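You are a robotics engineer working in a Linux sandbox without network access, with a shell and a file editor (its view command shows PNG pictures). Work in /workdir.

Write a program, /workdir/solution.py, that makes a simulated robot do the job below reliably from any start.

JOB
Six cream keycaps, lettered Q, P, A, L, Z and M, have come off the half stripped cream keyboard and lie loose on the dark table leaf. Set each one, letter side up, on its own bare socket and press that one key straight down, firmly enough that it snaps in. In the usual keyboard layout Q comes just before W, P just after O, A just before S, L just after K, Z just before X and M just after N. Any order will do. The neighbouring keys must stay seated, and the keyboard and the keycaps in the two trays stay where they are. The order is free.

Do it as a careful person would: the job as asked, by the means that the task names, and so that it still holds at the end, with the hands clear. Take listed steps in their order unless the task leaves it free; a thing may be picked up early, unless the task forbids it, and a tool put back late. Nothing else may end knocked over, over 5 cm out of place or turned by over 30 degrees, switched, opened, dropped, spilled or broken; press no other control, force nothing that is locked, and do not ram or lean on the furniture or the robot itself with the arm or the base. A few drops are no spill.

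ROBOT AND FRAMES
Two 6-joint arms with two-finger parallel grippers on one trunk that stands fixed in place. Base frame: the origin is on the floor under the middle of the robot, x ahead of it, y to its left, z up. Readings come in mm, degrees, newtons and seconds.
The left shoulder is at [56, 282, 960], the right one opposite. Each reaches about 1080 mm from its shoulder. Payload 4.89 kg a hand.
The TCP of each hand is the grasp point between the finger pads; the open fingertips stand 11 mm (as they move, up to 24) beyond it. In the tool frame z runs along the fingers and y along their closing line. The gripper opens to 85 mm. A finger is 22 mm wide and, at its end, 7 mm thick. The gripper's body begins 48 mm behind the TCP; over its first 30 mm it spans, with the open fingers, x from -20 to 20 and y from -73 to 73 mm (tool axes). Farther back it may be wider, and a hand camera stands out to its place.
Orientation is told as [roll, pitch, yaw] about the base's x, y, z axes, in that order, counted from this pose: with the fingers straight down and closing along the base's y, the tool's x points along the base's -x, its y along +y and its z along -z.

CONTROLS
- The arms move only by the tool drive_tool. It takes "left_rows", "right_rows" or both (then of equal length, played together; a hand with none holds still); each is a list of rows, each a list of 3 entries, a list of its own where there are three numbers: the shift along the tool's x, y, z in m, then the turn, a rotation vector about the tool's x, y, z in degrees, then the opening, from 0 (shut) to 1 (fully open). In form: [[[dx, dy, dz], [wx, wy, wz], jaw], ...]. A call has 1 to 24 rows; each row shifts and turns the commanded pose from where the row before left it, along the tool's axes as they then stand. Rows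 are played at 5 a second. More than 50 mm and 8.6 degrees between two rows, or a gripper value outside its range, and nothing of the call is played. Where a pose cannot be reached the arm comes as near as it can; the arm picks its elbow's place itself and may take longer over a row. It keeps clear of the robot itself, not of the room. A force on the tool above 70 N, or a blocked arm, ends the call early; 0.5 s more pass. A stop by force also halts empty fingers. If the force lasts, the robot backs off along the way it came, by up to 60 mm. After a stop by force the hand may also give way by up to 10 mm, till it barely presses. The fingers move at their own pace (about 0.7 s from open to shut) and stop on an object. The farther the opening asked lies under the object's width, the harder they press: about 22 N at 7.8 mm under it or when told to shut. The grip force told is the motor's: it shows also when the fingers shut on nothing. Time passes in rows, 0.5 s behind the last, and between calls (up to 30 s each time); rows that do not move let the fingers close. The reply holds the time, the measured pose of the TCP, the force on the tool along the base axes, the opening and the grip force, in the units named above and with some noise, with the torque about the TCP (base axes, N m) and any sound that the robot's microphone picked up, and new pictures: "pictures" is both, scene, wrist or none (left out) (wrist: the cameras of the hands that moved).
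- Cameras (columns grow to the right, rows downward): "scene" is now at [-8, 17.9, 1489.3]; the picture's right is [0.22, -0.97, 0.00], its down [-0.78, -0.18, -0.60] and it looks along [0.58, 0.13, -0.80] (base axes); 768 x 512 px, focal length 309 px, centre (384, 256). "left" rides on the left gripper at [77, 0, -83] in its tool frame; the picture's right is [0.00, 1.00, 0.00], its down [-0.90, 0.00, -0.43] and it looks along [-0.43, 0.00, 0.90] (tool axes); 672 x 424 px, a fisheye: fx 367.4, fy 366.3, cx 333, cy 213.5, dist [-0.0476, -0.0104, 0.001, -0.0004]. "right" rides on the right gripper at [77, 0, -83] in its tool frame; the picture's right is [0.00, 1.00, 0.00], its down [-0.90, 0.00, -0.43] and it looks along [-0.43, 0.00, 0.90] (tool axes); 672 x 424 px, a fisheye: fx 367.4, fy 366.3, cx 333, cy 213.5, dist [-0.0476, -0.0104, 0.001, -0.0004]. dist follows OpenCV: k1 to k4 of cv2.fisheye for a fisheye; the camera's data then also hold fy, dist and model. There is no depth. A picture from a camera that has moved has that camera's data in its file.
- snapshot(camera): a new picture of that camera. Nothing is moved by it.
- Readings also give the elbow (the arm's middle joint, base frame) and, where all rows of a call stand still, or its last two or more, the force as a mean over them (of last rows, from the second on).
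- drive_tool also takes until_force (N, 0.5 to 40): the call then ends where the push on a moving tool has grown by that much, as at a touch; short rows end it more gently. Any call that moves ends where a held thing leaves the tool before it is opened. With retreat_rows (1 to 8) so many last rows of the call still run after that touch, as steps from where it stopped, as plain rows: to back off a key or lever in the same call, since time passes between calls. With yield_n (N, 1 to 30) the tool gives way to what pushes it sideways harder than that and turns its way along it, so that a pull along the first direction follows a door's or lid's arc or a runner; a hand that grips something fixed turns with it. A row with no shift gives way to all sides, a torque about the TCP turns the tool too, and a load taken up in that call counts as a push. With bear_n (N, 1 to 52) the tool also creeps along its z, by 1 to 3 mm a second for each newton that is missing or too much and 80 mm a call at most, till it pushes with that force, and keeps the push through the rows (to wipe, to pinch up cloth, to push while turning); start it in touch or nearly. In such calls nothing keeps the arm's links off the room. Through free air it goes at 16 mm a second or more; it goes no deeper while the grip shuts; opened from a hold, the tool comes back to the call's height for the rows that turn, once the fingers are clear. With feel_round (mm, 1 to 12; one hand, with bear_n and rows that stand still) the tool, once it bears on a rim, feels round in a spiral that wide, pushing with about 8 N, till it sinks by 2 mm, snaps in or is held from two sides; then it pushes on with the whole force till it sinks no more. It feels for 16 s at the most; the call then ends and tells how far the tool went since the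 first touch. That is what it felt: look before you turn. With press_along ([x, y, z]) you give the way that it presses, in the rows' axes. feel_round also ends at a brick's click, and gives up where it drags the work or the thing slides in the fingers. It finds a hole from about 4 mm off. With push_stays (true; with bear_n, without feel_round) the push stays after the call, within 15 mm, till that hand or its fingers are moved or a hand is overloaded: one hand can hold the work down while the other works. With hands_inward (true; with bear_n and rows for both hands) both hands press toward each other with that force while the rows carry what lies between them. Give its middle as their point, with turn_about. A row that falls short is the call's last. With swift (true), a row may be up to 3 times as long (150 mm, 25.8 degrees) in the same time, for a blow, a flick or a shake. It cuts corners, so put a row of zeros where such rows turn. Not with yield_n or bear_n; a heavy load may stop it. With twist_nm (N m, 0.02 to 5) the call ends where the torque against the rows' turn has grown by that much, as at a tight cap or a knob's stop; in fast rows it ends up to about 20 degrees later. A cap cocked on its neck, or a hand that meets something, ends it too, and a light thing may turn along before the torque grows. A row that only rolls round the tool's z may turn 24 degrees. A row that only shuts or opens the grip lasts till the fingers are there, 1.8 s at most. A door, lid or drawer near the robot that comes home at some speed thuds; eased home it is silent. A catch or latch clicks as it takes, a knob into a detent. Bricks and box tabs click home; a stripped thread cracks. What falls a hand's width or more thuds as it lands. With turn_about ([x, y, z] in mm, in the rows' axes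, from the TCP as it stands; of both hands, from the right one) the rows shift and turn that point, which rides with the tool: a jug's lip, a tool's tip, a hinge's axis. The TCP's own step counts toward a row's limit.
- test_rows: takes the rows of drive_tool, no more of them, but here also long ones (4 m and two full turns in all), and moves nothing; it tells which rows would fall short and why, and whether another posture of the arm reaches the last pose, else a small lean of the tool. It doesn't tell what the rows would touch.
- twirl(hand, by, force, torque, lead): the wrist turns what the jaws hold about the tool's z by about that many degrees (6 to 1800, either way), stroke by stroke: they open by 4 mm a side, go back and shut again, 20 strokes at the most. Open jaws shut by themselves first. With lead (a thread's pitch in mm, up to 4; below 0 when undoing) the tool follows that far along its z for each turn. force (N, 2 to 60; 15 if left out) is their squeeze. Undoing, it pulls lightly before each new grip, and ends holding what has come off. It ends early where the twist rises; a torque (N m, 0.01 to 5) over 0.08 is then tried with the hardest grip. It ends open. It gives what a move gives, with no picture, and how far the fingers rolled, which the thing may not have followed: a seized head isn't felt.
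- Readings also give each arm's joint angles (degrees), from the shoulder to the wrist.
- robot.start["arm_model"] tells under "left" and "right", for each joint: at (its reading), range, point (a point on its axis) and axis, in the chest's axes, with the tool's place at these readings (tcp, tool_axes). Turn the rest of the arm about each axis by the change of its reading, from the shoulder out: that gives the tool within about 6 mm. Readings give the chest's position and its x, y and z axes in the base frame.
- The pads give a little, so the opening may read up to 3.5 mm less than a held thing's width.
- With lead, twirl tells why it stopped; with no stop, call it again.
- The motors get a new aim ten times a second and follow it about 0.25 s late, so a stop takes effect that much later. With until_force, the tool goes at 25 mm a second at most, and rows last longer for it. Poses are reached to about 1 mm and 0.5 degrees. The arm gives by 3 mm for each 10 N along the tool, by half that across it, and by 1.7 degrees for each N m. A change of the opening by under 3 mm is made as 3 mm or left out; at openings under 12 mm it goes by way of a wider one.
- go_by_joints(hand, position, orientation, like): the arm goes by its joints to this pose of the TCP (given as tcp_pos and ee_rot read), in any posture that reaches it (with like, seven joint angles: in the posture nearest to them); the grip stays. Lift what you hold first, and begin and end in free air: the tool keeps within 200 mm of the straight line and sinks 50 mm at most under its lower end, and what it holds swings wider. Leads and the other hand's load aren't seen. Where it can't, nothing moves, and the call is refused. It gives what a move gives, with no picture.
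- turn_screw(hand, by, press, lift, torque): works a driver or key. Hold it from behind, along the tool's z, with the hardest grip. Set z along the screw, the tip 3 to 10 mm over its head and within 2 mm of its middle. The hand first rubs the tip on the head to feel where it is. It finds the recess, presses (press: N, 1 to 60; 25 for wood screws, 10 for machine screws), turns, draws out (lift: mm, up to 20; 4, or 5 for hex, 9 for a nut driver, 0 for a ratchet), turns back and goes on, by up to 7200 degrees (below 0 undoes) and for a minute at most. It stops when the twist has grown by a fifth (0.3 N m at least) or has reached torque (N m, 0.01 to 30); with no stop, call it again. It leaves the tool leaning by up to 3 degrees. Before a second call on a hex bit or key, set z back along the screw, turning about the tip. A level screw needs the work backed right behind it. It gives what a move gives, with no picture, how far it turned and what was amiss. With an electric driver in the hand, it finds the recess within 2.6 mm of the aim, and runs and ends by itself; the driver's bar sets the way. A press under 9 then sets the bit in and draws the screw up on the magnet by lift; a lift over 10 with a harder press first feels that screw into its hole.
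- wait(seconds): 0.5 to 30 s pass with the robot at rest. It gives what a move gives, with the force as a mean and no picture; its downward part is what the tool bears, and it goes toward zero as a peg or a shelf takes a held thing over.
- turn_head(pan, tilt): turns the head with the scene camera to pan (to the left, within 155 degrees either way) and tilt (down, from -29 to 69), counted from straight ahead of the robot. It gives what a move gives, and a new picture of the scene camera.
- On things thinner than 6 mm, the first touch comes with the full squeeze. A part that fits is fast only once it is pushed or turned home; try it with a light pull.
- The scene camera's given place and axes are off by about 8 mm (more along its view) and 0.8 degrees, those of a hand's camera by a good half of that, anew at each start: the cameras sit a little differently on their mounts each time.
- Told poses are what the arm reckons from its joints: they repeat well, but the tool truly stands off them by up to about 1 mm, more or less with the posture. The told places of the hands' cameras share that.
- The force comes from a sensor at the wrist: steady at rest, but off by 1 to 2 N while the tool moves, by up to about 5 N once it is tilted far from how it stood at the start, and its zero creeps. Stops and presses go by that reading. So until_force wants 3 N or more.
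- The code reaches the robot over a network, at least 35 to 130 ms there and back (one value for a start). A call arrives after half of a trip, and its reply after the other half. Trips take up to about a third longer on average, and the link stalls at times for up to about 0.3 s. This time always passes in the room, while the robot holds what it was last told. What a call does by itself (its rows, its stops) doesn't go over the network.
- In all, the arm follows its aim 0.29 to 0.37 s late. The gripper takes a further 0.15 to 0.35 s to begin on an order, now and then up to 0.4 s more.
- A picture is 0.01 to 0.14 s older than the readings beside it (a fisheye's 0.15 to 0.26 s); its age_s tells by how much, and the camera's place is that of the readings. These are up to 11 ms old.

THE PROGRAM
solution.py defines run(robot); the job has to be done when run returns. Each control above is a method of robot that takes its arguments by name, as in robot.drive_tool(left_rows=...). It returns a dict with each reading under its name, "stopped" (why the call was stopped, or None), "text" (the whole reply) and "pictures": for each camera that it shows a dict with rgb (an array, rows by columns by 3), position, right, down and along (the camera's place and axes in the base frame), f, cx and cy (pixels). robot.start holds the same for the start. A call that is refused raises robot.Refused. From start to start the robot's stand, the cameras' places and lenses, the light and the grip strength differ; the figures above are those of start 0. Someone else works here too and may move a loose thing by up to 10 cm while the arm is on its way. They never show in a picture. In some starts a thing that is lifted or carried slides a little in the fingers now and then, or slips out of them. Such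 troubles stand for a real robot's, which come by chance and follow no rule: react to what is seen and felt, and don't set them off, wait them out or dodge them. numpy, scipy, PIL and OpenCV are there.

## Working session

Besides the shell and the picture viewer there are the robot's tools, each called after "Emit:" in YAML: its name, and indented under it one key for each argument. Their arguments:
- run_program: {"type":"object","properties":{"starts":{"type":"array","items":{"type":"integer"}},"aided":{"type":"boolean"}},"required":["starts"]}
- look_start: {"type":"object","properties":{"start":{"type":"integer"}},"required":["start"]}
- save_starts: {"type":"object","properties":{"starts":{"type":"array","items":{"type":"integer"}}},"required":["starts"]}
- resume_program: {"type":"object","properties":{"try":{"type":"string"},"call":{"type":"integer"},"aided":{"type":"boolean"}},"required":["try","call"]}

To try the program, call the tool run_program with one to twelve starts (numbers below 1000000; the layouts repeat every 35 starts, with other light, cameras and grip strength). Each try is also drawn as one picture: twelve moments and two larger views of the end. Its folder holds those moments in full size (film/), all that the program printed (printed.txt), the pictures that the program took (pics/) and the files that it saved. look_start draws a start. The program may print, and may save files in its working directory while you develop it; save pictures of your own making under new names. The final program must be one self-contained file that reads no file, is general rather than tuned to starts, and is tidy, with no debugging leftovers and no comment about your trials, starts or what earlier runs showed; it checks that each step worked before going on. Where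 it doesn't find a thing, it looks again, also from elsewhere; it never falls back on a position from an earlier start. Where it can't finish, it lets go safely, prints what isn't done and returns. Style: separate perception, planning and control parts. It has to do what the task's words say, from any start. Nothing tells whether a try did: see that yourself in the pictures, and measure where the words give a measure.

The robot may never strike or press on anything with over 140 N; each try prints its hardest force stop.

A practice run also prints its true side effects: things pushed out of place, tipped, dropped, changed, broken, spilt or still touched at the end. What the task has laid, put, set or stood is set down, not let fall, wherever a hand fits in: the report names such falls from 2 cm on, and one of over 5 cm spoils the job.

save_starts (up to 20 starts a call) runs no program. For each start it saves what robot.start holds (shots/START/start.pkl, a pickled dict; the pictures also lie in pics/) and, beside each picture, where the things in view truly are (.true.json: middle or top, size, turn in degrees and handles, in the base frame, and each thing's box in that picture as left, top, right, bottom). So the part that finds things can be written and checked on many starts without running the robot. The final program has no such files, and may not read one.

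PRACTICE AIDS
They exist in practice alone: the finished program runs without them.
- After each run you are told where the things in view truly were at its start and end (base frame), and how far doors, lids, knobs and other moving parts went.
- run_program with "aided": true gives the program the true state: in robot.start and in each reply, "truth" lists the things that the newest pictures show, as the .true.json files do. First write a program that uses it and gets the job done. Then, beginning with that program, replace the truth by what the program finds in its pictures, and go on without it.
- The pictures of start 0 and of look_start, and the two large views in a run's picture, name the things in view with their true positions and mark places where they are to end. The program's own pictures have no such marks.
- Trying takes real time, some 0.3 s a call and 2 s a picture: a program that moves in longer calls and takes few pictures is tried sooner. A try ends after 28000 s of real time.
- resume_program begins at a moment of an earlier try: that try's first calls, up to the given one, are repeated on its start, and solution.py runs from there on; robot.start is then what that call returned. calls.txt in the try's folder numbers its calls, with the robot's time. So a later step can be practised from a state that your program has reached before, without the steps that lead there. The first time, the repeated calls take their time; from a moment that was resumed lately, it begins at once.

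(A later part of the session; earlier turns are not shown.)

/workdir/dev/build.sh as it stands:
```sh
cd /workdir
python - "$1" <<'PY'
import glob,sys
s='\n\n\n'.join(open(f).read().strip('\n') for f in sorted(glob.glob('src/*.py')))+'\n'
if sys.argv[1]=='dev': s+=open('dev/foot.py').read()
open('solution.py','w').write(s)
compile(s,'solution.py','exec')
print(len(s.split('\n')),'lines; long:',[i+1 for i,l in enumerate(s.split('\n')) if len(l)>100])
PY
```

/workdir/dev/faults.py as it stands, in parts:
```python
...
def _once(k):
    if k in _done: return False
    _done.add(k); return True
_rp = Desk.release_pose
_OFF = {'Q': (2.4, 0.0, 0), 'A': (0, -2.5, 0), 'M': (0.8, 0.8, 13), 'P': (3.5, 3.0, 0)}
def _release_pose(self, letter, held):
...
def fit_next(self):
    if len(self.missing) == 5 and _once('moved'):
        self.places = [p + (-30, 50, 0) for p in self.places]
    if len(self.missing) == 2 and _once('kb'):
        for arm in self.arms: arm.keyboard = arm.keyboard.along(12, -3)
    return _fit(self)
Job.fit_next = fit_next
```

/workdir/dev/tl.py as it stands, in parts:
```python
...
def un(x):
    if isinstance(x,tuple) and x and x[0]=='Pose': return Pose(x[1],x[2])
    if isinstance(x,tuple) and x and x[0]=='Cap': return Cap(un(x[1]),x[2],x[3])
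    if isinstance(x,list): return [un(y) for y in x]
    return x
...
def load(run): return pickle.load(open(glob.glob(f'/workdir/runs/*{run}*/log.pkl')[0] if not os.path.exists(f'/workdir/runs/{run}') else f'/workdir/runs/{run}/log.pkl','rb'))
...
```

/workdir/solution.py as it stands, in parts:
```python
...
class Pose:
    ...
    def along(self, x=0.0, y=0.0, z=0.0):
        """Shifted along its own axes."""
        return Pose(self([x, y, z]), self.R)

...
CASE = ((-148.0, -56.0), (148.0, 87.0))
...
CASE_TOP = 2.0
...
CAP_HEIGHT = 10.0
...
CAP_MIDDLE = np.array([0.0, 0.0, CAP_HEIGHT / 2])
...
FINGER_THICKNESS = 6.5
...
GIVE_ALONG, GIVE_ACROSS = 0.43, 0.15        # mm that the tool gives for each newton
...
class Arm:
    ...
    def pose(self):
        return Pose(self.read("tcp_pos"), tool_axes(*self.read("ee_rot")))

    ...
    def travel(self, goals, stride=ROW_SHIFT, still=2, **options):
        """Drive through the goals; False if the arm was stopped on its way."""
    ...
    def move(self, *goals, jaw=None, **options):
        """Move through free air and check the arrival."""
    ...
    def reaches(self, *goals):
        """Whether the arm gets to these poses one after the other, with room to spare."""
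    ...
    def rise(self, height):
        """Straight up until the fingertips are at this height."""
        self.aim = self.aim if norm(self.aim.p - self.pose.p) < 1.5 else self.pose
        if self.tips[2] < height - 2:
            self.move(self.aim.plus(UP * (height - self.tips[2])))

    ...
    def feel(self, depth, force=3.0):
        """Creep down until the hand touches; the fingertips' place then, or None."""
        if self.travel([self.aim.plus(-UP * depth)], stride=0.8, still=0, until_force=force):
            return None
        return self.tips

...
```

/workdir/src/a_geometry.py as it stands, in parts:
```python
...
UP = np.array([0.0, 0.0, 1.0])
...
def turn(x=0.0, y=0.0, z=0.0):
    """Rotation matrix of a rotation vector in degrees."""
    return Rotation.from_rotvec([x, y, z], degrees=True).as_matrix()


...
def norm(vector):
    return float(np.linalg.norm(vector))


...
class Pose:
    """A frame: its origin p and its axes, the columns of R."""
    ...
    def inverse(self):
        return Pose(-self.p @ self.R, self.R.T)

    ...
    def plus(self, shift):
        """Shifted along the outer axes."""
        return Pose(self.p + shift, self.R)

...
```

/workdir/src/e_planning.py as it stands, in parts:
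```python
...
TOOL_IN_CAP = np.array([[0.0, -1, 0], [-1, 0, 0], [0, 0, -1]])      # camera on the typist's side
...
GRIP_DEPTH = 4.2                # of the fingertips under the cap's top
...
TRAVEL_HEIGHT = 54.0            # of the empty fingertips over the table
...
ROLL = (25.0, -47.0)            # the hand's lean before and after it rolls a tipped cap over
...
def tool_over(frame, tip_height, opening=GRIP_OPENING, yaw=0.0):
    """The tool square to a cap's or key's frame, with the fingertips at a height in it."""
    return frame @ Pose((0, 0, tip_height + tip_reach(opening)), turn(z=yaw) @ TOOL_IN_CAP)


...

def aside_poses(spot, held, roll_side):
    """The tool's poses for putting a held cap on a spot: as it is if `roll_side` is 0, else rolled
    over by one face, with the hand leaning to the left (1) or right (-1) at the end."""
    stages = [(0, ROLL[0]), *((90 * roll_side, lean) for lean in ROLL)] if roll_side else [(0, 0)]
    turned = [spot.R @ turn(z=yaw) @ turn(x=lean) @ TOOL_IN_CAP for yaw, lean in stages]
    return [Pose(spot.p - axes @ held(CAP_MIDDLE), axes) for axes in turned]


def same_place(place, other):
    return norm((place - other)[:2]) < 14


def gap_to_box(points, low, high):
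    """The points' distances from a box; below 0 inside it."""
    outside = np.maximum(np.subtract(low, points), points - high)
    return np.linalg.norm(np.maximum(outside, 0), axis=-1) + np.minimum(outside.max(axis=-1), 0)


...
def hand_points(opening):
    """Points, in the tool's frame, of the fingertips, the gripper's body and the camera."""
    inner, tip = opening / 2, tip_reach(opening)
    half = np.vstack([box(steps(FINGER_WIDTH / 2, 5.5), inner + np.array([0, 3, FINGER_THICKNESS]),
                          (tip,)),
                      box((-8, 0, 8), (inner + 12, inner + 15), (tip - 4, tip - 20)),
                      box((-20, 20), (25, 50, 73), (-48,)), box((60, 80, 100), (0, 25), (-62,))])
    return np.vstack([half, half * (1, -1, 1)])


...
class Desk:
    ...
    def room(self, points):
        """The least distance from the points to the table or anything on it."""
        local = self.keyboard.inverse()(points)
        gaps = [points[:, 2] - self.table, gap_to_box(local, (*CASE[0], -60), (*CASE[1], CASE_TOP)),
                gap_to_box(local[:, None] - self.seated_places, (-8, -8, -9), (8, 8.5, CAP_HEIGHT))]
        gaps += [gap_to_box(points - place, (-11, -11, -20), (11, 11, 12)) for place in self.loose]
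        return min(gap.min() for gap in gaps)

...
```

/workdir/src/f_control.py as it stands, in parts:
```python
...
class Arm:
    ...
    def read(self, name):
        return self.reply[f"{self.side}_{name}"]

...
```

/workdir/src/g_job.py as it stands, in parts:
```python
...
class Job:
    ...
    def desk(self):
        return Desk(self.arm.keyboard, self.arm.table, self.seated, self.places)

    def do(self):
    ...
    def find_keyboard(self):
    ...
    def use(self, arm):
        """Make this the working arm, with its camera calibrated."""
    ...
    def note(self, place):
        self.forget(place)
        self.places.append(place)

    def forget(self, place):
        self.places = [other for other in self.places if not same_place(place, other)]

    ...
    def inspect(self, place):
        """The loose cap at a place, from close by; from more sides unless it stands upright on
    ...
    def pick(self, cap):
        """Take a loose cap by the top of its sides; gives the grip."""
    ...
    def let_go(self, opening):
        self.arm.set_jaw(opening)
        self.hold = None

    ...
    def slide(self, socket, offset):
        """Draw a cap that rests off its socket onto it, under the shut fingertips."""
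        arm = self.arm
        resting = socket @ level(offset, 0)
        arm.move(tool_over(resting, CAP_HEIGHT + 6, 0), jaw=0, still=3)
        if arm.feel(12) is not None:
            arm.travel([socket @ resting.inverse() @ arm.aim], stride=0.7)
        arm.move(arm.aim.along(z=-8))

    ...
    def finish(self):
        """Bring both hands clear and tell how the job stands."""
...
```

View /workdir/runs/025_start30/film.png

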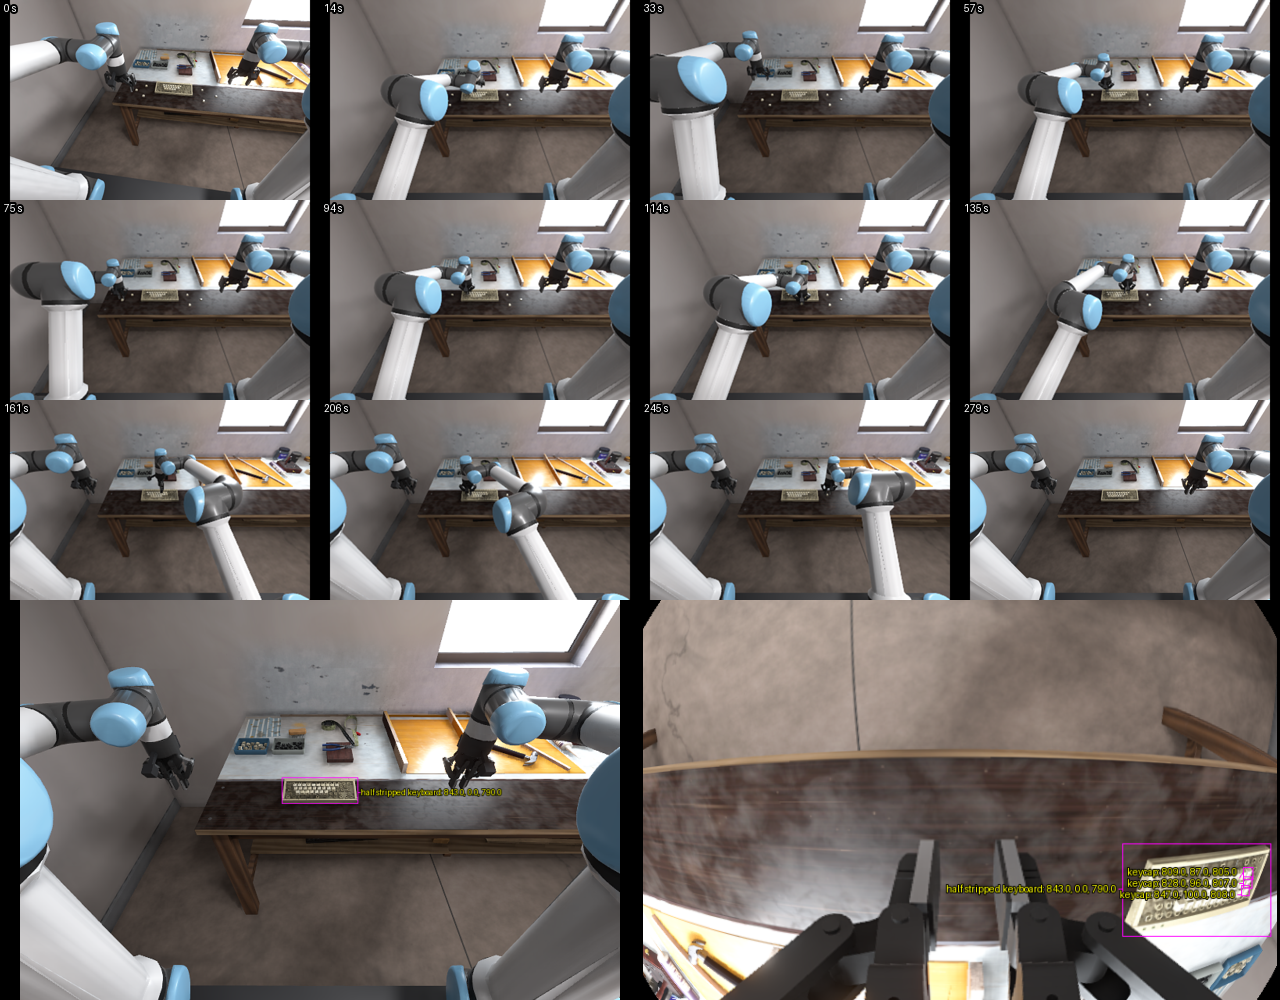

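```bash
cd /workdir && cat > dev/seats.py <<'E'
exec(open('/workdir/dev/tl.py').read())
for d in sorted(glob.glob(f'/workdir/runs/{sys.argv[1]}*')):
    L=load(os.path.basename(d));out=[];heard=[];mx=0;pre=[]
    for k,n,a,r in L:
        if k=='call' and n=='drive_tool':
            if r.get('heard'): heard.append(str(r['heard']))
            h='left' if 'left_rows' in a else 'right';mx=max(mx,norm(r.get(h+'_mean force',r[h+'_contact_force'])))
        if k=='fn' and n=='see_on_socket':
            s,c=un(r);o=s.inverse()@c
            (out if a[2]==0 else pre).append(f"{a[1]}{norm(o.p[:2]):.1f}/{o.heading:.0f}")
    print(os.path.basename(d)[4:],'pre',' '.join(pre),'| post',' '.join(out),'|',{h:heard.count(h) for h in set(heard)},f'F{mx:.0f}',sum(k=='enter' and n=='slide' for k,n,a,r in L))
E
python dev/seats.py 025
```

```text
start17 pre Q0.3/-1 A0.2/0 L0.2/-0 Z0.4/0 P0.1/-1 M0.1/-0 | post Q0.1/-0 A0.0/-0 L0.1/-0 Z0.1/0 P0.1/-0 M0.1/-1 | {'snap': 6} F11 0
start18 pre Q0.3/-1 A0.1/-0 L0.3/-0 Z0.0/1 P0.1/-0 M0.2/-0 | post Q0.2/-1 A0.2/-0 L0.2/-1 Z0.2/0 P0.1/-0 M0.1/-1 | {'snap': 6} F12 0
start25 pre Q0.6/1 A0.1/1 L0.2/1 Z0.2/1 P0.3/-2 M0.3/-3 | post Q0.1/1 A0.1/-0 L0.3/2 Z0.2/1 P0.2/-1 M0.2/-3 | {'snap': 6} F11 0
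start26 pre Q0.4/1 A0.3/-0 L0.3/-0 Z0.1/1 P0.4/2 M0.4/1 | post Q0.1/1 A0.1/-0 L0.2/-0 Z0.0/1 P0.2/2 M0.2/1 | {'snap': 6} F11 0
start27 pre Q0.2/-0 A0.2/0 L0.5/0 Z0.3/0 P0.6/1 M0.4/1 | post Q0.2/-0 A0.2/0 L0.4/2 Z0.2/1 P0.2/1 M0.1/1 | {'snap': 6} F10 0
start28 pre Q0.3/-1 A0.3/0 L0.5/-0 Z0.2/2 P0.3/-1 M0.7/-0 | post Q0.1/-1 A0.1/0 L0.2/-0 Z0.1/1 P0.2/-1 M0.1/-1 | {'snap': 6} F11 0
start29 pre Q0.3/1 A0.2/1 L0.1/-1 Z0.2/1 P0.6/2 M0.2/1 | post Q0.2/1 A0.3/1 L0.4/-1 Z0.1/2 P0.2/1 M0.2/0 | {'snap': 6} F10 0
start30 pre Q0.4/1 A0.2/-0 L0.4/-1 Z0.4/1 P0.2/1 M0.2/0 | post Q0.2/3 A0.1/-1 L0.3/-0 Z0.1/0 P0.1/-0 M0.1/0 | {'snap': 6} F10 0
start31 pre Q0.2/1 A0.1/0 L0.4/-0 Z0.3/-0 P0.2/0 M0.3/-1 | post Q0.2/1 A0.2/1 L0.2/-0 Z0.1/-1 P0.1/0 M0.1/-0 | {'snap': 6} F11 0
start32 pre Q0.5/1 A0.4/0 L0.4/0 Z0.3/-0 P0.1/-1 M0.2/-1 | post Q0.2/1 A0.1/1 L0.2/-2 Z0.2/-1 P0.1/0 M0.2/-0 | {'snap': 6} F11 0
start33 pre Q0.1/0 A0.1/0 L0.2/-1 Z0.1/1 P0.4/1 M0.1/1 | post Q0.2/-0 A0.1/0 L0.2/-1 Z0.1/1 P0.3/2 M0.2/1 | {'snap': 6} F11 0
start34 pre Q0.5/1 A0.2/-0 L0.4/-1 Z0.4/-0 P0.1/1 M0.1/0 | post Q0.1/1 A0.0/0 L0.2/0 Z0.2/-0 P0.1/-0 M0.2/0 | {'snap': 6} F10 0
```

```bash
cd /workdir && cat > dev/t20.py <<'E'
exec(open('/workdir/dev/tl.py').read())
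for d in sorted(glob.glob(f'/workdir/runs/{sys.argv[1]}*')):
    L=load(os.path.basename(d));out=[]
    for k,n,a,r in L:
        if k=='fn' and n=='inspect':
            c=un(r);out.append(f"{c.letter}({c.pose.p[0]:.0f},{c.pose.p[1]:.0f},{c.pose.heading:.0f})")
        if k=='fn' and n=='see_held':
            c=un(r);out.append(f"z{c.p[2]:.1f}t{180-c.tilt:.0f}")
    print(os.path.basename(d)[4:],' '.join(out))
E
python dev/t20.py 025
python - <<'E'
s=open('/workdir/dev/faults.py').read()
s=s.replace("""    if len(self.missing) == 2 and _once('kb'):
        for arm in self.arms: arm.keyboard = arm.keyboard.along(12, -3)
""","")
s=s.replace("_OFF = {'Q': (2.4, 0.0, 0), 'A': (0, -2.5, 0), 'M': (0.8, 0.8, 13), 'P': (3.5, 3.0, 0)}","_OFF = {'Q': (-2.6, 1.5, 0), 'A': (0, -2.5, 0), 'M': (0.8, -1.8, -11), 'P': (3.5, 3.0, 0)}")
open('/workdir/dev/faults.py','w').write(s)
E
bash dev/build.sh final; cat dev/faults.py dev/foot.py >> solution.py
```

```text
start17 Q(730,230,-91) z30.2t3 A(790,300,-91) z30.5t1 L(850,230,-90) z30.3t4 Z(731,-231,-91) z30.7t1 P(791,-332,-91) z29.6t3 M(851,-232,-91) z30.4t1
start18 Q(730,280,-91) z30.5t2 A(790,350,-90) z29.7t1 L(850,280,-91) z30.3t4 Z(730,-180,-91) Z(727,7,-90) z30.9t2 P(790,-280,-91) z30.5t1 M(851,-179,-91) z30.3t3
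start25 Q(730,230,-90) z30.6t0 A(790,300,-90) z30.2t2 L(850,230,-90) z30.4t3 Z(731,-230,-92) z30.5t2 P(791,-330,-91) z30.9t1 M(851,-231,-92) z29.8t3
start26 Q(730,230,-91) z30.7t3 A(790,300,-90) z29.9t1 L(850,230,-91) z30.3t4 Z(729,-232,-91) z30.1t2 P(790,-331,-91) z31.0t2 M(850,-231,-89) z30.6t1
start27 Q(731,229,-90) z30.0t1 A(791,299,-90) z30.7t0 L(851,229,-91) z30.7t2 Z(729,-230,-90) z29.6t2 P(789,-330,-91) z30.6t0 M(849,-230,-90) z30.2t2
start28 Q(730,230,-90) z30.0t1 A(790,300,-90) z30.1t3 L(850,230,-91) z30.6t2 Z(729,-231,-91) z30.7t1 P(789,-330,-91) z30.1t0 M(849,-231,-91) z30.1t1
start29 Q(730,229,-90) z30.2t2 A(790,299,-91) z30.6t2 L(850,229,-91) z30.5t0 Z(731,-229,-91) z30.3t0 P(790,-330,-90) z29.6t0 M(850,-229,-90) z30.3t2
start30 Q(729,230,-90) z29.7t0 A(788,299,-90) z30.3t4 L(849,229,-91) z30.0t2 Z(731,-231,-92) z30.4t4 P(790,-331,-91) z30.2t2 M(850,-231,-90) z29.9t1
start31 Q(729,229,-86) z30.2t1 A(789,299,-90) z30.3t3 L(849,229,-91) z30.5t2 Z(730,-229,-90) z30.3t0 P(790,-329,-90) z30.3t0 M(850,-230,-90) z30.0t2
start32 Q(730,230,-90) z30.1t2 A(790,300,-90) z30.5t3 L(850,230,-91) z30.5t3 Z(729,-230,-91) z30.0t2 P(789,-329,-91) z30.4t2 M(849,-230,-91) z29.4t1
start33 Q(730,229,-90) z30.9t2 A(790,299,-90) z30.5t2 L(850,229,-90) z30.1t1 Z(730,-231,-91) z30.7t0 P(790,-331,-90) z30.3t1 M(850,-231,-90) z30.6t2
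start34 Q(730,229,-90) z30.2t2 A(790,299,-90) z30.5t4 L(850,230,-91) z30.0t2 Z(731,-230,-91) z30.0t1 P(791,-330,-90) z30.2t2 M(851,-230,-91) z30.3t1
1486 lines; long: []
```

Emit:
run_program:
  starts: [19,20]

```text
start 19: the program ran to its end; ended at 539 s after 276 calls; force stops 0; side effects: none; picture: runs/026_start19/film.png
truly, at the start (base frame, mm): half stripped keyboard middle [843.0, -50.0, 790.0], turned -90.0 degrees; keycap middle [730.0, 180.0, 785.0], turned -90.0 degrees; keycap middle [730.0, -280.0, 785.0], turned -90.0 degrees; keycap middle [790.0, 250.0, 785.0], turned -90.0 degrees; keycap middle [790.0, -380.0, 785.0], turned -90.0 degrees; keycap middle [809.0, 18.0, 805.0], turned -90.0 degrees; keycap middle [850.0, -280.0, 785.0], turned -90.0 degrees; keycap middle [850.0, 180.0, 785.0], turned -90.0 degrees; keycap middle [809.0, -1.0, 805.0], turned -90.0 degrees; keycap middle [827.0, 27.0, 807.0], turned -90.0 degrees; keycap middle [827.0, -87.0, 807.0], turned -90.0 degrees; keycap middle [827.0, 8.0, 807.0], turned -90.0 degrees; keycap middle [809.0, -20.0, 805.0], turned -90.0 degrees; keycap middle [809.0, -58.0, 805.0], turned -90.0 degrees; keycap middle [846.0, 32.0, 808.0], turned -90.0 degrees; keycap middle [846.0, -101.0, 808.0], turned -90.0 degrees
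truly, at the end (base frame, mm): half stripped keyboard middle [844.0, -48.0, 790.0], turned -90.0 degrees; keycap middle [829.0, -104.0, 807.0], turned -89.0 degrees; keycap middle [848.0, -118.0, 808.0], turned -91.0 degrees; keycap middle [810.0, -74.0, 805.0], turned -86.0 degrees; keycap middle [848.0, -99.0, 808.0], turned -90.0 degrees; keycap middle [829.0, -85.0, 807.0], turned -90.0 degrees
Trouble: no cap lies where one was seen.
Trouble: no cap lies where one was seen.
Trouble: Z has slipped from the fingers.
Trouble: the left arm was stopped: stopped in row 5 (left hand): the force on the tool changed by as much as was asked.
Trouble: no cap lies where one was seen.
Trouble: L has slipped from the fingers.
Trouble: the right arm was stopped: stopped in row 3 (right hand): the force on the tool changed by as much as was asked.
Trouble: the right arm was stopped: stopped in row 3 (right hand): the force on the tool changed by as much as was asked.
All caps are seated.

start 20: the program ran to its end; ended at 1010 s after 559 calls; force stops 0; side effects: none; picture: runs/026_start20/film.png
truly, at the start (base frame, mm): half stripped keyboard middle [843.0, 0.0, 790.0], turned -90.0 degrees; keycap middle [730.0, 230.0, 785.0], turned -90.0 degrees; keycap middle [730.0, -230.0, 785.0], turned -90.0 degrees; keycap middle [790.0, 300.0, 785.0], turned -90.0 degrees; keycap middle [850.0, 230.0, 785.0], turned -90.0 degrees; keycap middle [809.0, 68.0, 805.0], turned -90.0 degrees; keycap middle [827.0, 77.0, 807.0], turned -90.0 degrees; keycap middle [809.0, 49.0, 805.0], turned -90.0 degrees; keycap middle [846.0, 82.0, 808.0], turned -90.0 degrees; keycap middle [790.0, -330.0, 785.0], turned -90.0 degrees; keycap middle [809.0,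 -8.0, 805.0], turned -90.0 degrees; keycap middle [827.0, -37.0, 807.0], turned -90.0 degrees; keycap middle [809.0, 30.0, 805.0], turned -90.0 degrees; keycap middle [809.0, 11.0, 805.0], turned -90.0 degrees; keycap middle [827.0, -18.0, 807.0], turned -90.0 degrees; keycap middle [846.0, -51.0, 808.0], turned -90.0 degrees
truly, at the end (base frame, mm): half stripped keyboard middle [843.0, 0.0, 790.0], turned -90.0 degrees; keycap middle [727.0, 90.0, 785.0], turned 90.0 degrees; keycap middle [828.0, 96.0, 807.0], turned -90.0 degrees; keycap middle [847.0, 101.0, 808.0], turned -91.0 degrees
Trouble: no cap lies where one was seen.
Trouble: A does not come square on its socket.
Trouble: no cap lies where one was seen.
Trouble: L has slipped from the fingers.
Trouble: Z has slipped from the fingers.
Not seated: Z.
```

```bash
cd /workdir && cat dev/steps.py | head -20; python dev/steps.py 026_start20 | cut -c1-150 | head -60;  python dev/steps.py 026_start19 | cut -c1-170 | head -70
```

```text
exec(open('/workdir/dev/tl.py').read())
for run in sys.argv[1:]:
    L=load(run);out=[]
    for i,(k,n,a,r) in enumerate(L):
        if k=='fn' and n=='inspect': out.append(f'\n{i} '+fmt(un(r)))
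        if k=='raise' and n in('fit_next','recover','search'): out.append(f'\n{i} !{r[:70]} at {fmt(place)}')
        if k=='enter' and n=='inspect': place=a[1]
        if k=='enter' and n in('slide','set_aside','press_home','search','set_on_socket'): out.append(n)
        if k=='fn' and n=='pick': out.append(f'grip w{un(r)[1]:.1f}')
        if k=='fn' and n=='spot_strays': out.append(f'strays{len(r)}')
        if k=='call' and r.get('heard') and r['heard']!='snap': out.append(r['heard'])
    print(run,' '.join(out))
026_start20 search 
46 Q[729.9 229.9 779.8 h-90.7 t0.0]s0.82 grip w15.0 set_on_socket slide slide slide press_home 
153 !no cap lies where one was seen at [760.5 348.4 779.1] strays0 
175 A[790.1 300.0 779.7 h-90.5 t0.0]s0.78 grip w15.0 set_on_socket slide slide slide slide 
265 !A does not come square on its socket at [790.6 298.1 779.7] strays1 
290 A[826.8 95.9 800.8 h-90.7 t6.2]s0.94 slide slide press_home 
356 !no cap lies where one was seen at [821.5 278.6 779.1] strays0 
378 L[850.3 229.7 779.8 h-90.6 t0.0]s0.79 grip w15.0 set_on_socket 
406 !L has slipped from the fingers at [849.6 228.4 779.7] strays0 
463 L[756.3 -56.1 779.8 h-91.5 t0.0]s0.91 grip w15.0 set_on_socket press_home 
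524 Z[728.9 -230.2 779.8 h-91.6 t0.0]s0.91 grip w15.0 set_on_socket 
552 !Z has slipped from the fingers at [ 729.6 -231.5  779.2] strays0 
575 P[789.5 -329.9 779.9 h-90.8 t0.0]s0.88 grip w15.0 set_on_socket slide slide press_home 
663 M[849.1 -230.0 779.8 h-90.9 t0.0]s0.83 grip w15.0 set_on_socket slide slide slide press_home 
767 None[716.4 88.1 790.6 h89.1 t173.6]s0.93 grip w18.1 set_aside 
800 None[726.6 95.0 787.8 h0.3 t103.7]s0.78 grip w18.0 set_aside 
828 Z[727.7 95.3 779.7 h91.1 t0.0]s0.84 grip w15.0 set_aside 
856 Z[727.0 90.1 779.6 h87.2 t0.0]s0.89 grip w15.0 set_aside 
884 Z[727.5 90.2 779.8 h88.0 t0.0]s0.84 grip w15.0 set_aside 
912 Z[727.0 90.0 779.7 h87.6 t0.0]s0.90 grip w15.0 set_aside 
938 Z[727.1 89.9 779.6 h87.9 t0.0]s0.89 grip w15.0 set_aside 
966 Z[727.9 90.7 779.7 h89.6 t0.0]s0.83 grip w15.0 set_aside 
994 Z[726.9 89.6 779.8 h88.5 t0.0]s0.84 grip w15.0 set_aside 
1020 Z[726.7 90.0 779.8 h89.6 t0.0]s0.78 grip w15.0 set_aside 
1046 Z[726.7 90.2 779.7 h88.1 t0.0]s0.89 grip w15.0 set_aside 
1074 Z[726.6 90.5 779.7 h88.2 t0.0]s0.89 grip w15.0 set_aside 
1100 Z[727.7 90.3 779.7 h89.1 t0.0]s0.84 grip w15.0 set_aside 
1130 Z[726.8 89.8 779.7 h90.2 t0.0]s0.78 grip w15.0 set_aside 
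1158 Z[727.0 90.3 779.7 h88.6 t0.0]s0.84 grip w15.0 set_aside 
1184 Z[727.1 90.1 779.8 h89.5 t0.0]s0.84 grip w15.0 set_aside 
1212 Z[726.7 90.8 779.8 h88.7 t0.0]s0.90 grip w15.0 set_aside 
1240 Z[727.1 89.7 779.7 h90.0 t0.0]s0.84 grip w15.0 set_aside 
1268 Z[726.0 90.6 779.8 h89.4 t0.0]s0.84 grip w15.0 set_aside 
1294 Z[726.9 90.2 779.7 h88.6 t0.0]s0.89 grip w15.0 set_aside 
1322 Z[727.0 90.5 779.6 h88.8 t0.0]s0.85 grip w15.0 set_aside 
1350 Z[727.0 89.6 779.6 h88.5 t0.0]s0.89 grip w15.0 set_aside 
1378 Z[726.9 90.4 779.7 h89.9 t0.0]s0.83 grip w15.0 set_aside 
1406 Z[726.6 90.2 779.8 h88.7 t0.0]s0.84 grip w15.0 set_aside 
1434 Z[727.3 90.3 779.8 h89.4 t0.0]s0.84 grip w15.0 set_aside
026_start19 search 
46 Q[730.0 179.6 779.8 h-91.8 t0.0]s0.91 grip w15.0 set_on_socket slide press_home 
126 !no cap lies where one was seen at [760.3 298.1 778.9] strays1 
185 !no cap lies where one was seen at [ 809.5 -144.5  799.6] strays0 
207 Z[729.2 -279.7 779.8 h-90.4 t0.0]s0.82 grip w15.0 set_on_socket 
233 !Z has slipped from the fingers at [ 729.7 -282.2  779.8] strays1 
259 Z[780.3 37.6 798.8 h-92.9 t4.9]s0.73 grip w15.0 set_on_socket press_home 
316 A[790.1 249.5 779.8 h-90.8 t0.0]s0.83 grip w15.0 set_on_socket 
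339 !the left arm was stopped: stopped in row 5 (left hand): the force on t at [790.4 249.  779.8] set_aside strays0 
372 A[727.1 39.5 779.8 h-92.4 t0.0]s0.86 grip w15.0 set_on_socket press_home 
438 !no cap lies where one was seen at [820.3 228.3 778.9] strays0 
460 L[850.1 179.0 779.8 h-90.9 t0.0]s0.88 grip w15.0 set_aside 
487 L[726.5 -0.9 779.8 h-91.4 t0.0]s0.82 grip w15.0 set_on_socket 
512 !L has slipped from the fingers at [727.3  -2.4 779.8] strays0 
535 L[759.4 -105.6 779.8 h-89.2 t0.0]s0.89 
545 !the right arm was stopped: stopped in row 3 (right hand): the force on at [ 759.2 -106.6  779.8] strays0 
568 P[789.7 -379.8 779.8 h-90.4 t0.0]s0.82 grip w15.0 set_on_socket slide slide press_home 
654 M[849.4 -279.4 779.8 h-91.4 t0.0]s0.87 grip w15.0 set_on_socket slide press_home 
725 L[759.2 -105.4 779.8 h-88.6 t0.0]s0.82 
735 !the right arm was stopped: stopped in row 3 (right hand): the force on at [ 759.2 -107.6  779.8] strays0 
758 L[759.2 -105.8 779.8 h-89.6 t0.0]s0.91 grip w15.0 set_on_socket press_home
```

```bash
cd /workdir && python dev/tl.py 026_start19 528 546 | cut -c1-190; python dev/tl.py 026_start19 726 736 | cut -c1-190; python dev/tl.py 026_start19 759 768 | cut -c1-190;  python dev/tl.py 026_start20 195 266 | grep -v -e update_k -e see_keyb -e see_known| cut -c1-150
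```

```text
528   = survey ('View', ('Pose', array([ 696.25, -317.58, 1070.48]), array([[-0.  ,  0.9 ,  0.43],
       [ 1.  ,  0.01, -0.01],
       [-0.01,  0.43, -0.9 ]])))
531 > fit_next ()
532 > inspect ([ 759.2 -106.6  779.8])
533    c162 r [769.1, -105.5, 858.3] [-0.2, -0.1, -0.2] F [1.  0.5 0.6] o 45.2   P
534   = see_loose_cap L[759.4 -105.6 779.8 h-89.2 t0.0]s0.89
535   = inspect L[759.4 -105.6 779.8 h-89.2 t0.0]s0.89
536 > bring (L[759.4 -105.6 779.8 h-89.2 t0.0]s0.89)
537    test every row is in reach
538 > pick (L[759.4 -105.6 779.8 h-89.2 t0.0]s0.89)
539    test every row is in reach
540    c163 r [759.4, -105.2, 822.3] [-0.2, -0.1, 0.8] F [1.2 0.6 1. ] o 25.1   P
541   = see_known_cap L[759.5 -105.4 779.7 h-88.5 t0.0]s0.82
542    c164 r [759.5, -105.2, 822.1] [-0.2, -0.1, 1.3] F [0.9 0.5 1.8] o 25.1 stopped in row 3 (right hand): the force on the tool changed by as much as was asked; the commanded pose now lie
543 ! pick the right arm was stopped: stopped in row 3 (right hand): the force on the tool changed by as much as was asked; the commanded pose now lies on the row's line, as far along as the
544 ! bring the right arm was stopped: stopped in row 3 (right hand): the force on the tool changed by as much as was asked; the commanded pose now lies on the row's line, as far along as th
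545 ! fit_next the right arm was stopped: stopped in row 3 (right hand): the force on the tool changed by as much as was asked; the commanded pose now lies on the row's line, as far along as
546 > recover ()
726 > bring (L[759.2 -105.4 779.8 h-88.6 t0.0]s0.82)
727    test every row is in reach
728 > pick (L[759.2 -105.4 779.8 h-88.6 t0.0]s0.82)
729    test every row is in reach
730    c223 r [759.0, -105.1, 822.1] [-0.2, 0.1, 1.4] F [ 0.6 -0.1  1.3] o 24.8   P
731   = see_known_cap L[759.6 -105.7 779.7 h-88.5 t0.0]s0.82
732    c224 r [759.4, -105.4, 822.0] [-0.2, 0.1, 1.4] F [-0.4 -0.3  1.5] o 24.8 stopped in row 3 (right hand): the force on the tool changed by as much as was asked; the commanded pose now l
733 ! pick the right arm was stopped: stopped in row 3 (right hand): the force on the tool changed by as much as was asked; the commanded pose now lies on the row's line, as far along as the
734 ! bring the right arm was stopped: stopped in row 3 (right hand): the force on the tool changed by as much as was asked; the commanded pose now lies on the row's line, as far along as th
735 ! fit_next the right arm was stopped: stopped in row 3 (right hand): the force on the tool changed by as much as was asked; the commanded pose now lies on the row's line, as far along as
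736 > recover ()
759 > bring (L[759.2 -105.8 779.8 h-89.6 t0.0]s0.91)
760    test every row is in reach
761 > pick (L[759.2 -105.8 779.8 h-89.6 t0.0]s0.91)
762    test every row is in reach
763    c230 r [759.3, -106.1, 821.8] [0.2, -0.2, 0.4] F [ 1.4 -0.1  0.7] o 25.1   P
764   = see_known_cap L[759.4 -105.6 779.7 h-88.3 t0.0]s0.85
765    c231 r [759.4, -105.8, 810.3] [0.2, -0.3, 1.8] F [ 1.4 -0.3  1. ] o 25.1   
766    c232 r [759.4, -105.8, 810.5] [0.2, -0.3, 1.8] F [ 1.4 -0.3  1.2] o 13.5   
767    c233 r [759.2, -105.9, 809.2] [0.2, -0.3, 1.8] F [ 1.3 -0.3  1.2] o 17.5   
768    c234 r [759.2, -105.9, 809.4] [0.2, -0.3, 1.8] F [ 1.2 -0.5  1. ] o 13.9   
195    c64 l [822.3, 95.5, 836.5] [-0.1, -4.9, -0.1] F [0.6 0.8 0.7] o 14.0   
196 > let_go (21.00)
197    c65 l [822.3, 95.5, 836.5] [-0.1, -4.9, -0.1] F [0.6 0.8 0.7] o 20.7   
200 > seat (A)
201 > see_on_socket (A 1.20)
202    c66 l [823.5, 96.3, 849.2] [-0.1, -4.9, -0.1] F [0.4 0.4 0.7] o 20.7   P
207    c67 l [823.6, 96.0, 849.2] [-3.0, -4.1, 35.1] F [-0.2  0.7  0.5] o 20.7   P
212    c68 l [823.6, 96.1, 849.0] [2.8, -4.2, -35.1] F [-0.1  0.2  0.6] o 20.7   P
217   = see_on_socket ([828.0 95.9 802.7 h-90.1 t5.0] [822.3 95.4 802.3 h-83.4 t6.1])
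218 > slide ([828.0 95.9 802.7 h-90.1 t5.0] [0.5 -5.7 0.0 h6.6 t1.3])
219    c69 l [819.1, 95.0, 842.1] [-0.3, -5.0, 6.5] F [0.  0.5 0.6] o 0.0   
220    c70 l [819.3, 95.0, 834.2] [-0.4, -5.0, 6.5] F [0.4 0.1 1.7] o 0.0 stopped in row 14 (left hand): the force on the tool changed by as much as w
221    c71 l [824.0, 96.1, 834.7] [0.1, -4.9, -0.2] F [ 0.6 -0.   0.5] o 0.0   
222    c72 l [823.0, 96.1, 842.1] [0.1, -4.9, -0.2] F [0.6 0.1 0.4] o 0.0   
224 > see_on_socket (A 1.20)
225    c73 l [824.0, 96.1, 848.4] [0.1, -4.9, -0.2] F [0.2 0.3 0.1] o 20.7   P
230   = see_on_socket ([827.8 95.7 802.7 h-90.1 t5.0] [822.0 95.0 802.1 h-89.2 t4.9])
231 > slide ([827.8 95.7 802.7 h-90.1 t5.0] [0.7 -5.8 -0.0 h0.8 t0.8])
232    c74 l [818.8, 94.6, 842.3] [-0.3, -4.9, 0.8] F [0.8 0.1 0.3] o 0.0   
233    c75 l [819.0, 94.7, 834.0] [-0.3, -4.9, 0.7] F [0.5 0.4 1.7] o 0.0 stopped in row 13 (left hand): the force on the tool changed by as much as w
234    c76 l [823.9, 95.8, 834.8] [-0.3, -4.9, 0.2] F [-0.   0.6  0.6] o 0.0   
235    c77 l [823.5, 95.9, 842.0] [-0.3, -4.9, 0.2] F [0.5 0.4 0.3] o 0.0   
237 > see_on_socket (A 1.20)
238    c78 l [823.2, 96.1, 848.5] [0.2, -4.8, 0.1] F [0.6 0.4 0.4] o 20.7   P
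243   = see_on_socket ([827.7 95.8 802.8 h-90.1 t5.0] [822.8 95.2 802.3 h-90.0 t4.6])
244 > slide ([827.7 95.8 802.8 h-90.1 t5.0] [0.5 -4.9 -0.0 h0.0 t0.9])
245    c79 l [818.8, 94.8, 842.3] [0.2, -4.8, 0.1] F [-0.   0.8  0.6] o 0.0   
246    c80 l [819.1, 94.9, 833.9] [0.2, -4.9, 0.1] F [0.3 0.  1.9] o 0.0 stopped in row 14 (left hand): the force on the tool changed by as much as wa
247    c81 l [823.7, 96.1, 834.4] [0.2, -4.8, 0.1] F [0.2 0.1 0.7] o 0.0   
248    c82 l [822.4, 95.9, 841.7] [0.2, -4.8, 0.0] F [0.5 0.1 0.6] o 0.0   
250 > see_on_socket (A 1.20)
251    c83 l [823.7, 96.0, 848.6] [-0.3, -5.3, 0.1] F [0.3 0.5 0.8] o 20.7   P
256   = see_on_socket ([827.8 95.9 802.7 h-90.0 t5.0] [824.0 95.7 802.3 h-91.7 t4.7])
257 > slide ([827.8 95.9 802.7 h-90.0 t5.0] [0.2 -3.8 -0.0 h-1.7 t0.8])
258    c84 l [820.4, 95.9, 841.9] [0.2, -5.3, -2.1] F [0.4 0.5 0.6] o 0.0   
259    c85 l [819.6, 96.0, 834.0] [0.2, -5.3, -2.1] F [ 0.5 -0.3  1.5] o 0.0 stopped in row 14 (left hand): the force on the tool changed by as much a
260    c86 l [823.1, 96.1, 834.5] [-0.2, -5.3, -0.1] F [0.1 0.5 1.9] o 0.0   
261    c87 l [822.9, 96.3, 841.6] [-0.2, -5.3, -0.1] F [0.4 0.7 0.2] o 0.0   
263 ! seat A does not come square on its socket
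264 ! bring A does not come square on its socket
265 ! fit_next A does not come square on its socket
266 > recover ()
```

```bash
cd /workdir && python - <<'E'
import re
p='src/e_planning.py';s=open(p).read()
old=s[s.index('def aside_poses'):s.index('def same_place')]
new='''def aside_poses(spot, held, roll_side):
    """The tool's poses for putting a held cap on a spot. If `roll_side` is 0 they turn it toward
    the way that the keys face; else they roll it over by one face, to the left (1) or right (-1)."""
    if roll_side:
        stages = [(0, ROLL[0]), *((90 * roll_side, lean) for lean in ROLL)]
    else:
        stages = [(0, 0), (np.clip(-Pose(R=TOOL_IN_CAP @ held.R).heading, -90, 90), 0)]
    turned = [spot.R @ turn(z=yaw) @ turn(x=lean) @ TOOL_IN_CAP for yaw, lean in stages]
    return [Pose(spot.p - axes @ held(CAP_MIDDLE), axes) for axes in turned]


'''
new=new.replace("the way that the keys face; else they roll it over by one face, to the left (1) or right (-1).","the way the keys face; else they roll it over by one face, to the left (1) or right (-1).")
s=s.replace(old,new)
s=s.replace("""inner + np.array([0, 3, FINGER_THICKNESS]),
                          (tip,)),""","""inner + np.array([0, 3, FINGER_THICKNESS]),
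                          (tip, tip - 12)),""")
s=s.replace("""        gaps = [points[:, 2] - self.table, gap_to_box(local, (*CASE[0], -60), (*CASE[1], CASE_TOP)),
""","""        gaps = [points[:, 2] - self.table,
                gap_to_box(local, (*CASE[0], -60), (*CASE[1], CASE_TOP - 2)) - 2,
""")
open(p,'w').write(s)
p='src/g_job.py';s=open(p).read()
s=s.replace("""            arm.travel([socket @ resting.inverse() @ arm.aim], stride=0.7)
""","""            pressing = arm.aim.along(z=3 * GIVE_ALONG)
            arm.travel([pressing, socket @ resting.inverse() @ pressing], stride=0.7)
""")
open(p,'w').write(s)
E
sed -n 1,75p src/a_geometry.py
cat > dev/scatter.py <<'E'


def scatter(job, rng):
    """move every cap by up to 10 cm and turn it, as a co-worker might"""
    job.find_keyboard()
    for arm in job.arms:
        job.use(arm)
        mine = [p for p in job.places if p[1] * arm.outward > 100 and not any(p is q for q in DONE)]
        for place in mine:
            job.forget(place)
            try: cap = job.inspect(place)
            except Trouble: continue
            kb = arm.keyboard
            while True:
                a = rng.uniform(0, 2 * np.pi); goal = cap.pose.p + rng.uniform(40, 100) * np.array([np.cos(a), np.sin(a), 0])
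                yaw = rng.uniform(-135, 135)
                frame = Pose(goal, turn(z=kb.heading + yaw)); tool = tool_over(frame, CAP_HEIGHT - GRIP_DEPTH)
                if not 670 < goal[0] < 895: continue
                if gap_to_box(kb.inverse()(goal)[:2], *CASE) < 14: continue
                if job.desk.room(tool(hand_points(24))) < 2: continue
                if min([norm((goal - p)[:2]) for p in job.places] + [99]) < 25: continue
                if arm.reaches(tool): break
            job.pick(cap)
            up = arm.aim.plus(UP * 28)
            arm.move(up, Pose((*tool.p[:2], up.p[2]), tool.R), tool.plus(UP * 5))
            arm.feel(9); job.let_go(24); arm.rise(arm.table + TRAVEL_HEIGHT)
            job.note(goal); DONE.append(job.places[-1])
            print(cap.letter, goal[:2].round(), round(yaw), end='; ')
    print()
    job.places = []
    job.use(job.arms[0])
DONE = []
def run(robot):
    job = Job(robot)
    scatter(job, np.random.default_rng(int(abs(robot.start['left_tcp_pos'][0]) * 10 + abs(robot.start['right_tcp_pos'][1]) * 1000)))
    job.do(); job.finish()
E
bash dev/build.sh final; cat dev/scatter.py dev/foot.py >> solution.py
```

```text
"""Put the loose keycaps Q, P, A, L, Z and M back on their sockets and press them home.

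Parts: geometry, models of the things, perception, planning, control, and the job itself.
Lengths are in mm and poses in the base frame unless said otherwise.
"""
from dataclasses import dataclass
from functools import lru_cache
from itertools import product

import cv2
import numpy as np
from scipy.ndimage import maximum_filter1d
from scipy.optimize import least_squares
from scipy.spatial.transform import Rotation

# ---------------------------------------------------------------------------------------------
# Geometry
# ---------------------------------------------------------------------------------------------

UP = np.array([0.0, 0.0, 1.0])
FINGERS_DOWN = np.diag([-1.0, 1.0, -1.0])


def turn(x=0.0, y=0.0, z=0.0):
    """Rotation matrix of a rotation vector in degrees."""
    return Rotation.from_rotvec([x, y, z], degrees=True).as_matrix()


def turn_vector(matrix):
    return Rotation.from_matrix(matrix).as_rotvec(degrees=True)


def tool_axes(roll=0.0, pitch=0.0, yaw=0.0):
    return Rotation.from_euler("xyz", [roll, pitch, yaw], degrees=True).as_matrix() @ FINGERS_DOWN


def wrap(angle, period=360.0):
    return (angle + period / 2) % period - period / 2


def norm(vector):
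    return float(np.linalg.norm(vector))


def grid(xs, ys, z=0.0):
    """Points of a plane, rows along ys and columns along xs."""
    x, y = np.meshgrid(xs, ys)
    return np.stack([x, y, np.full_like(x, z, dtype=float)], axis=-1)


def box(xs, ys, zs):
    """The corners of a box."""
    return np.array([[x, y, z] for x in xs for y in ys for z in zs], float)


class Pose:
    """A frame: its origin p and its axes, the columns of R."""

    def __init__(self, p=(0.0, 0.0, 0.0), R=None):
        self.p = np.array(p, float)
        self.R = np.eye(3) if R is None else R

    def __call__(self, points):
        return np.asarray(points, float) @ self.R.T + self.p

    def __matmul__(self, other):
        return Pose(self(other.p), self.R @ other.R)

    def inverse(self):
        return Pose(-self.p @ self.R, self.R.T)

    def changed(self, change):
        """Shifted and turned in its own axes by six numbers (mm, degrees)."""
        return self @ Pose(change[:3], turn(*change[3:]))

1491 lines; long: []
```

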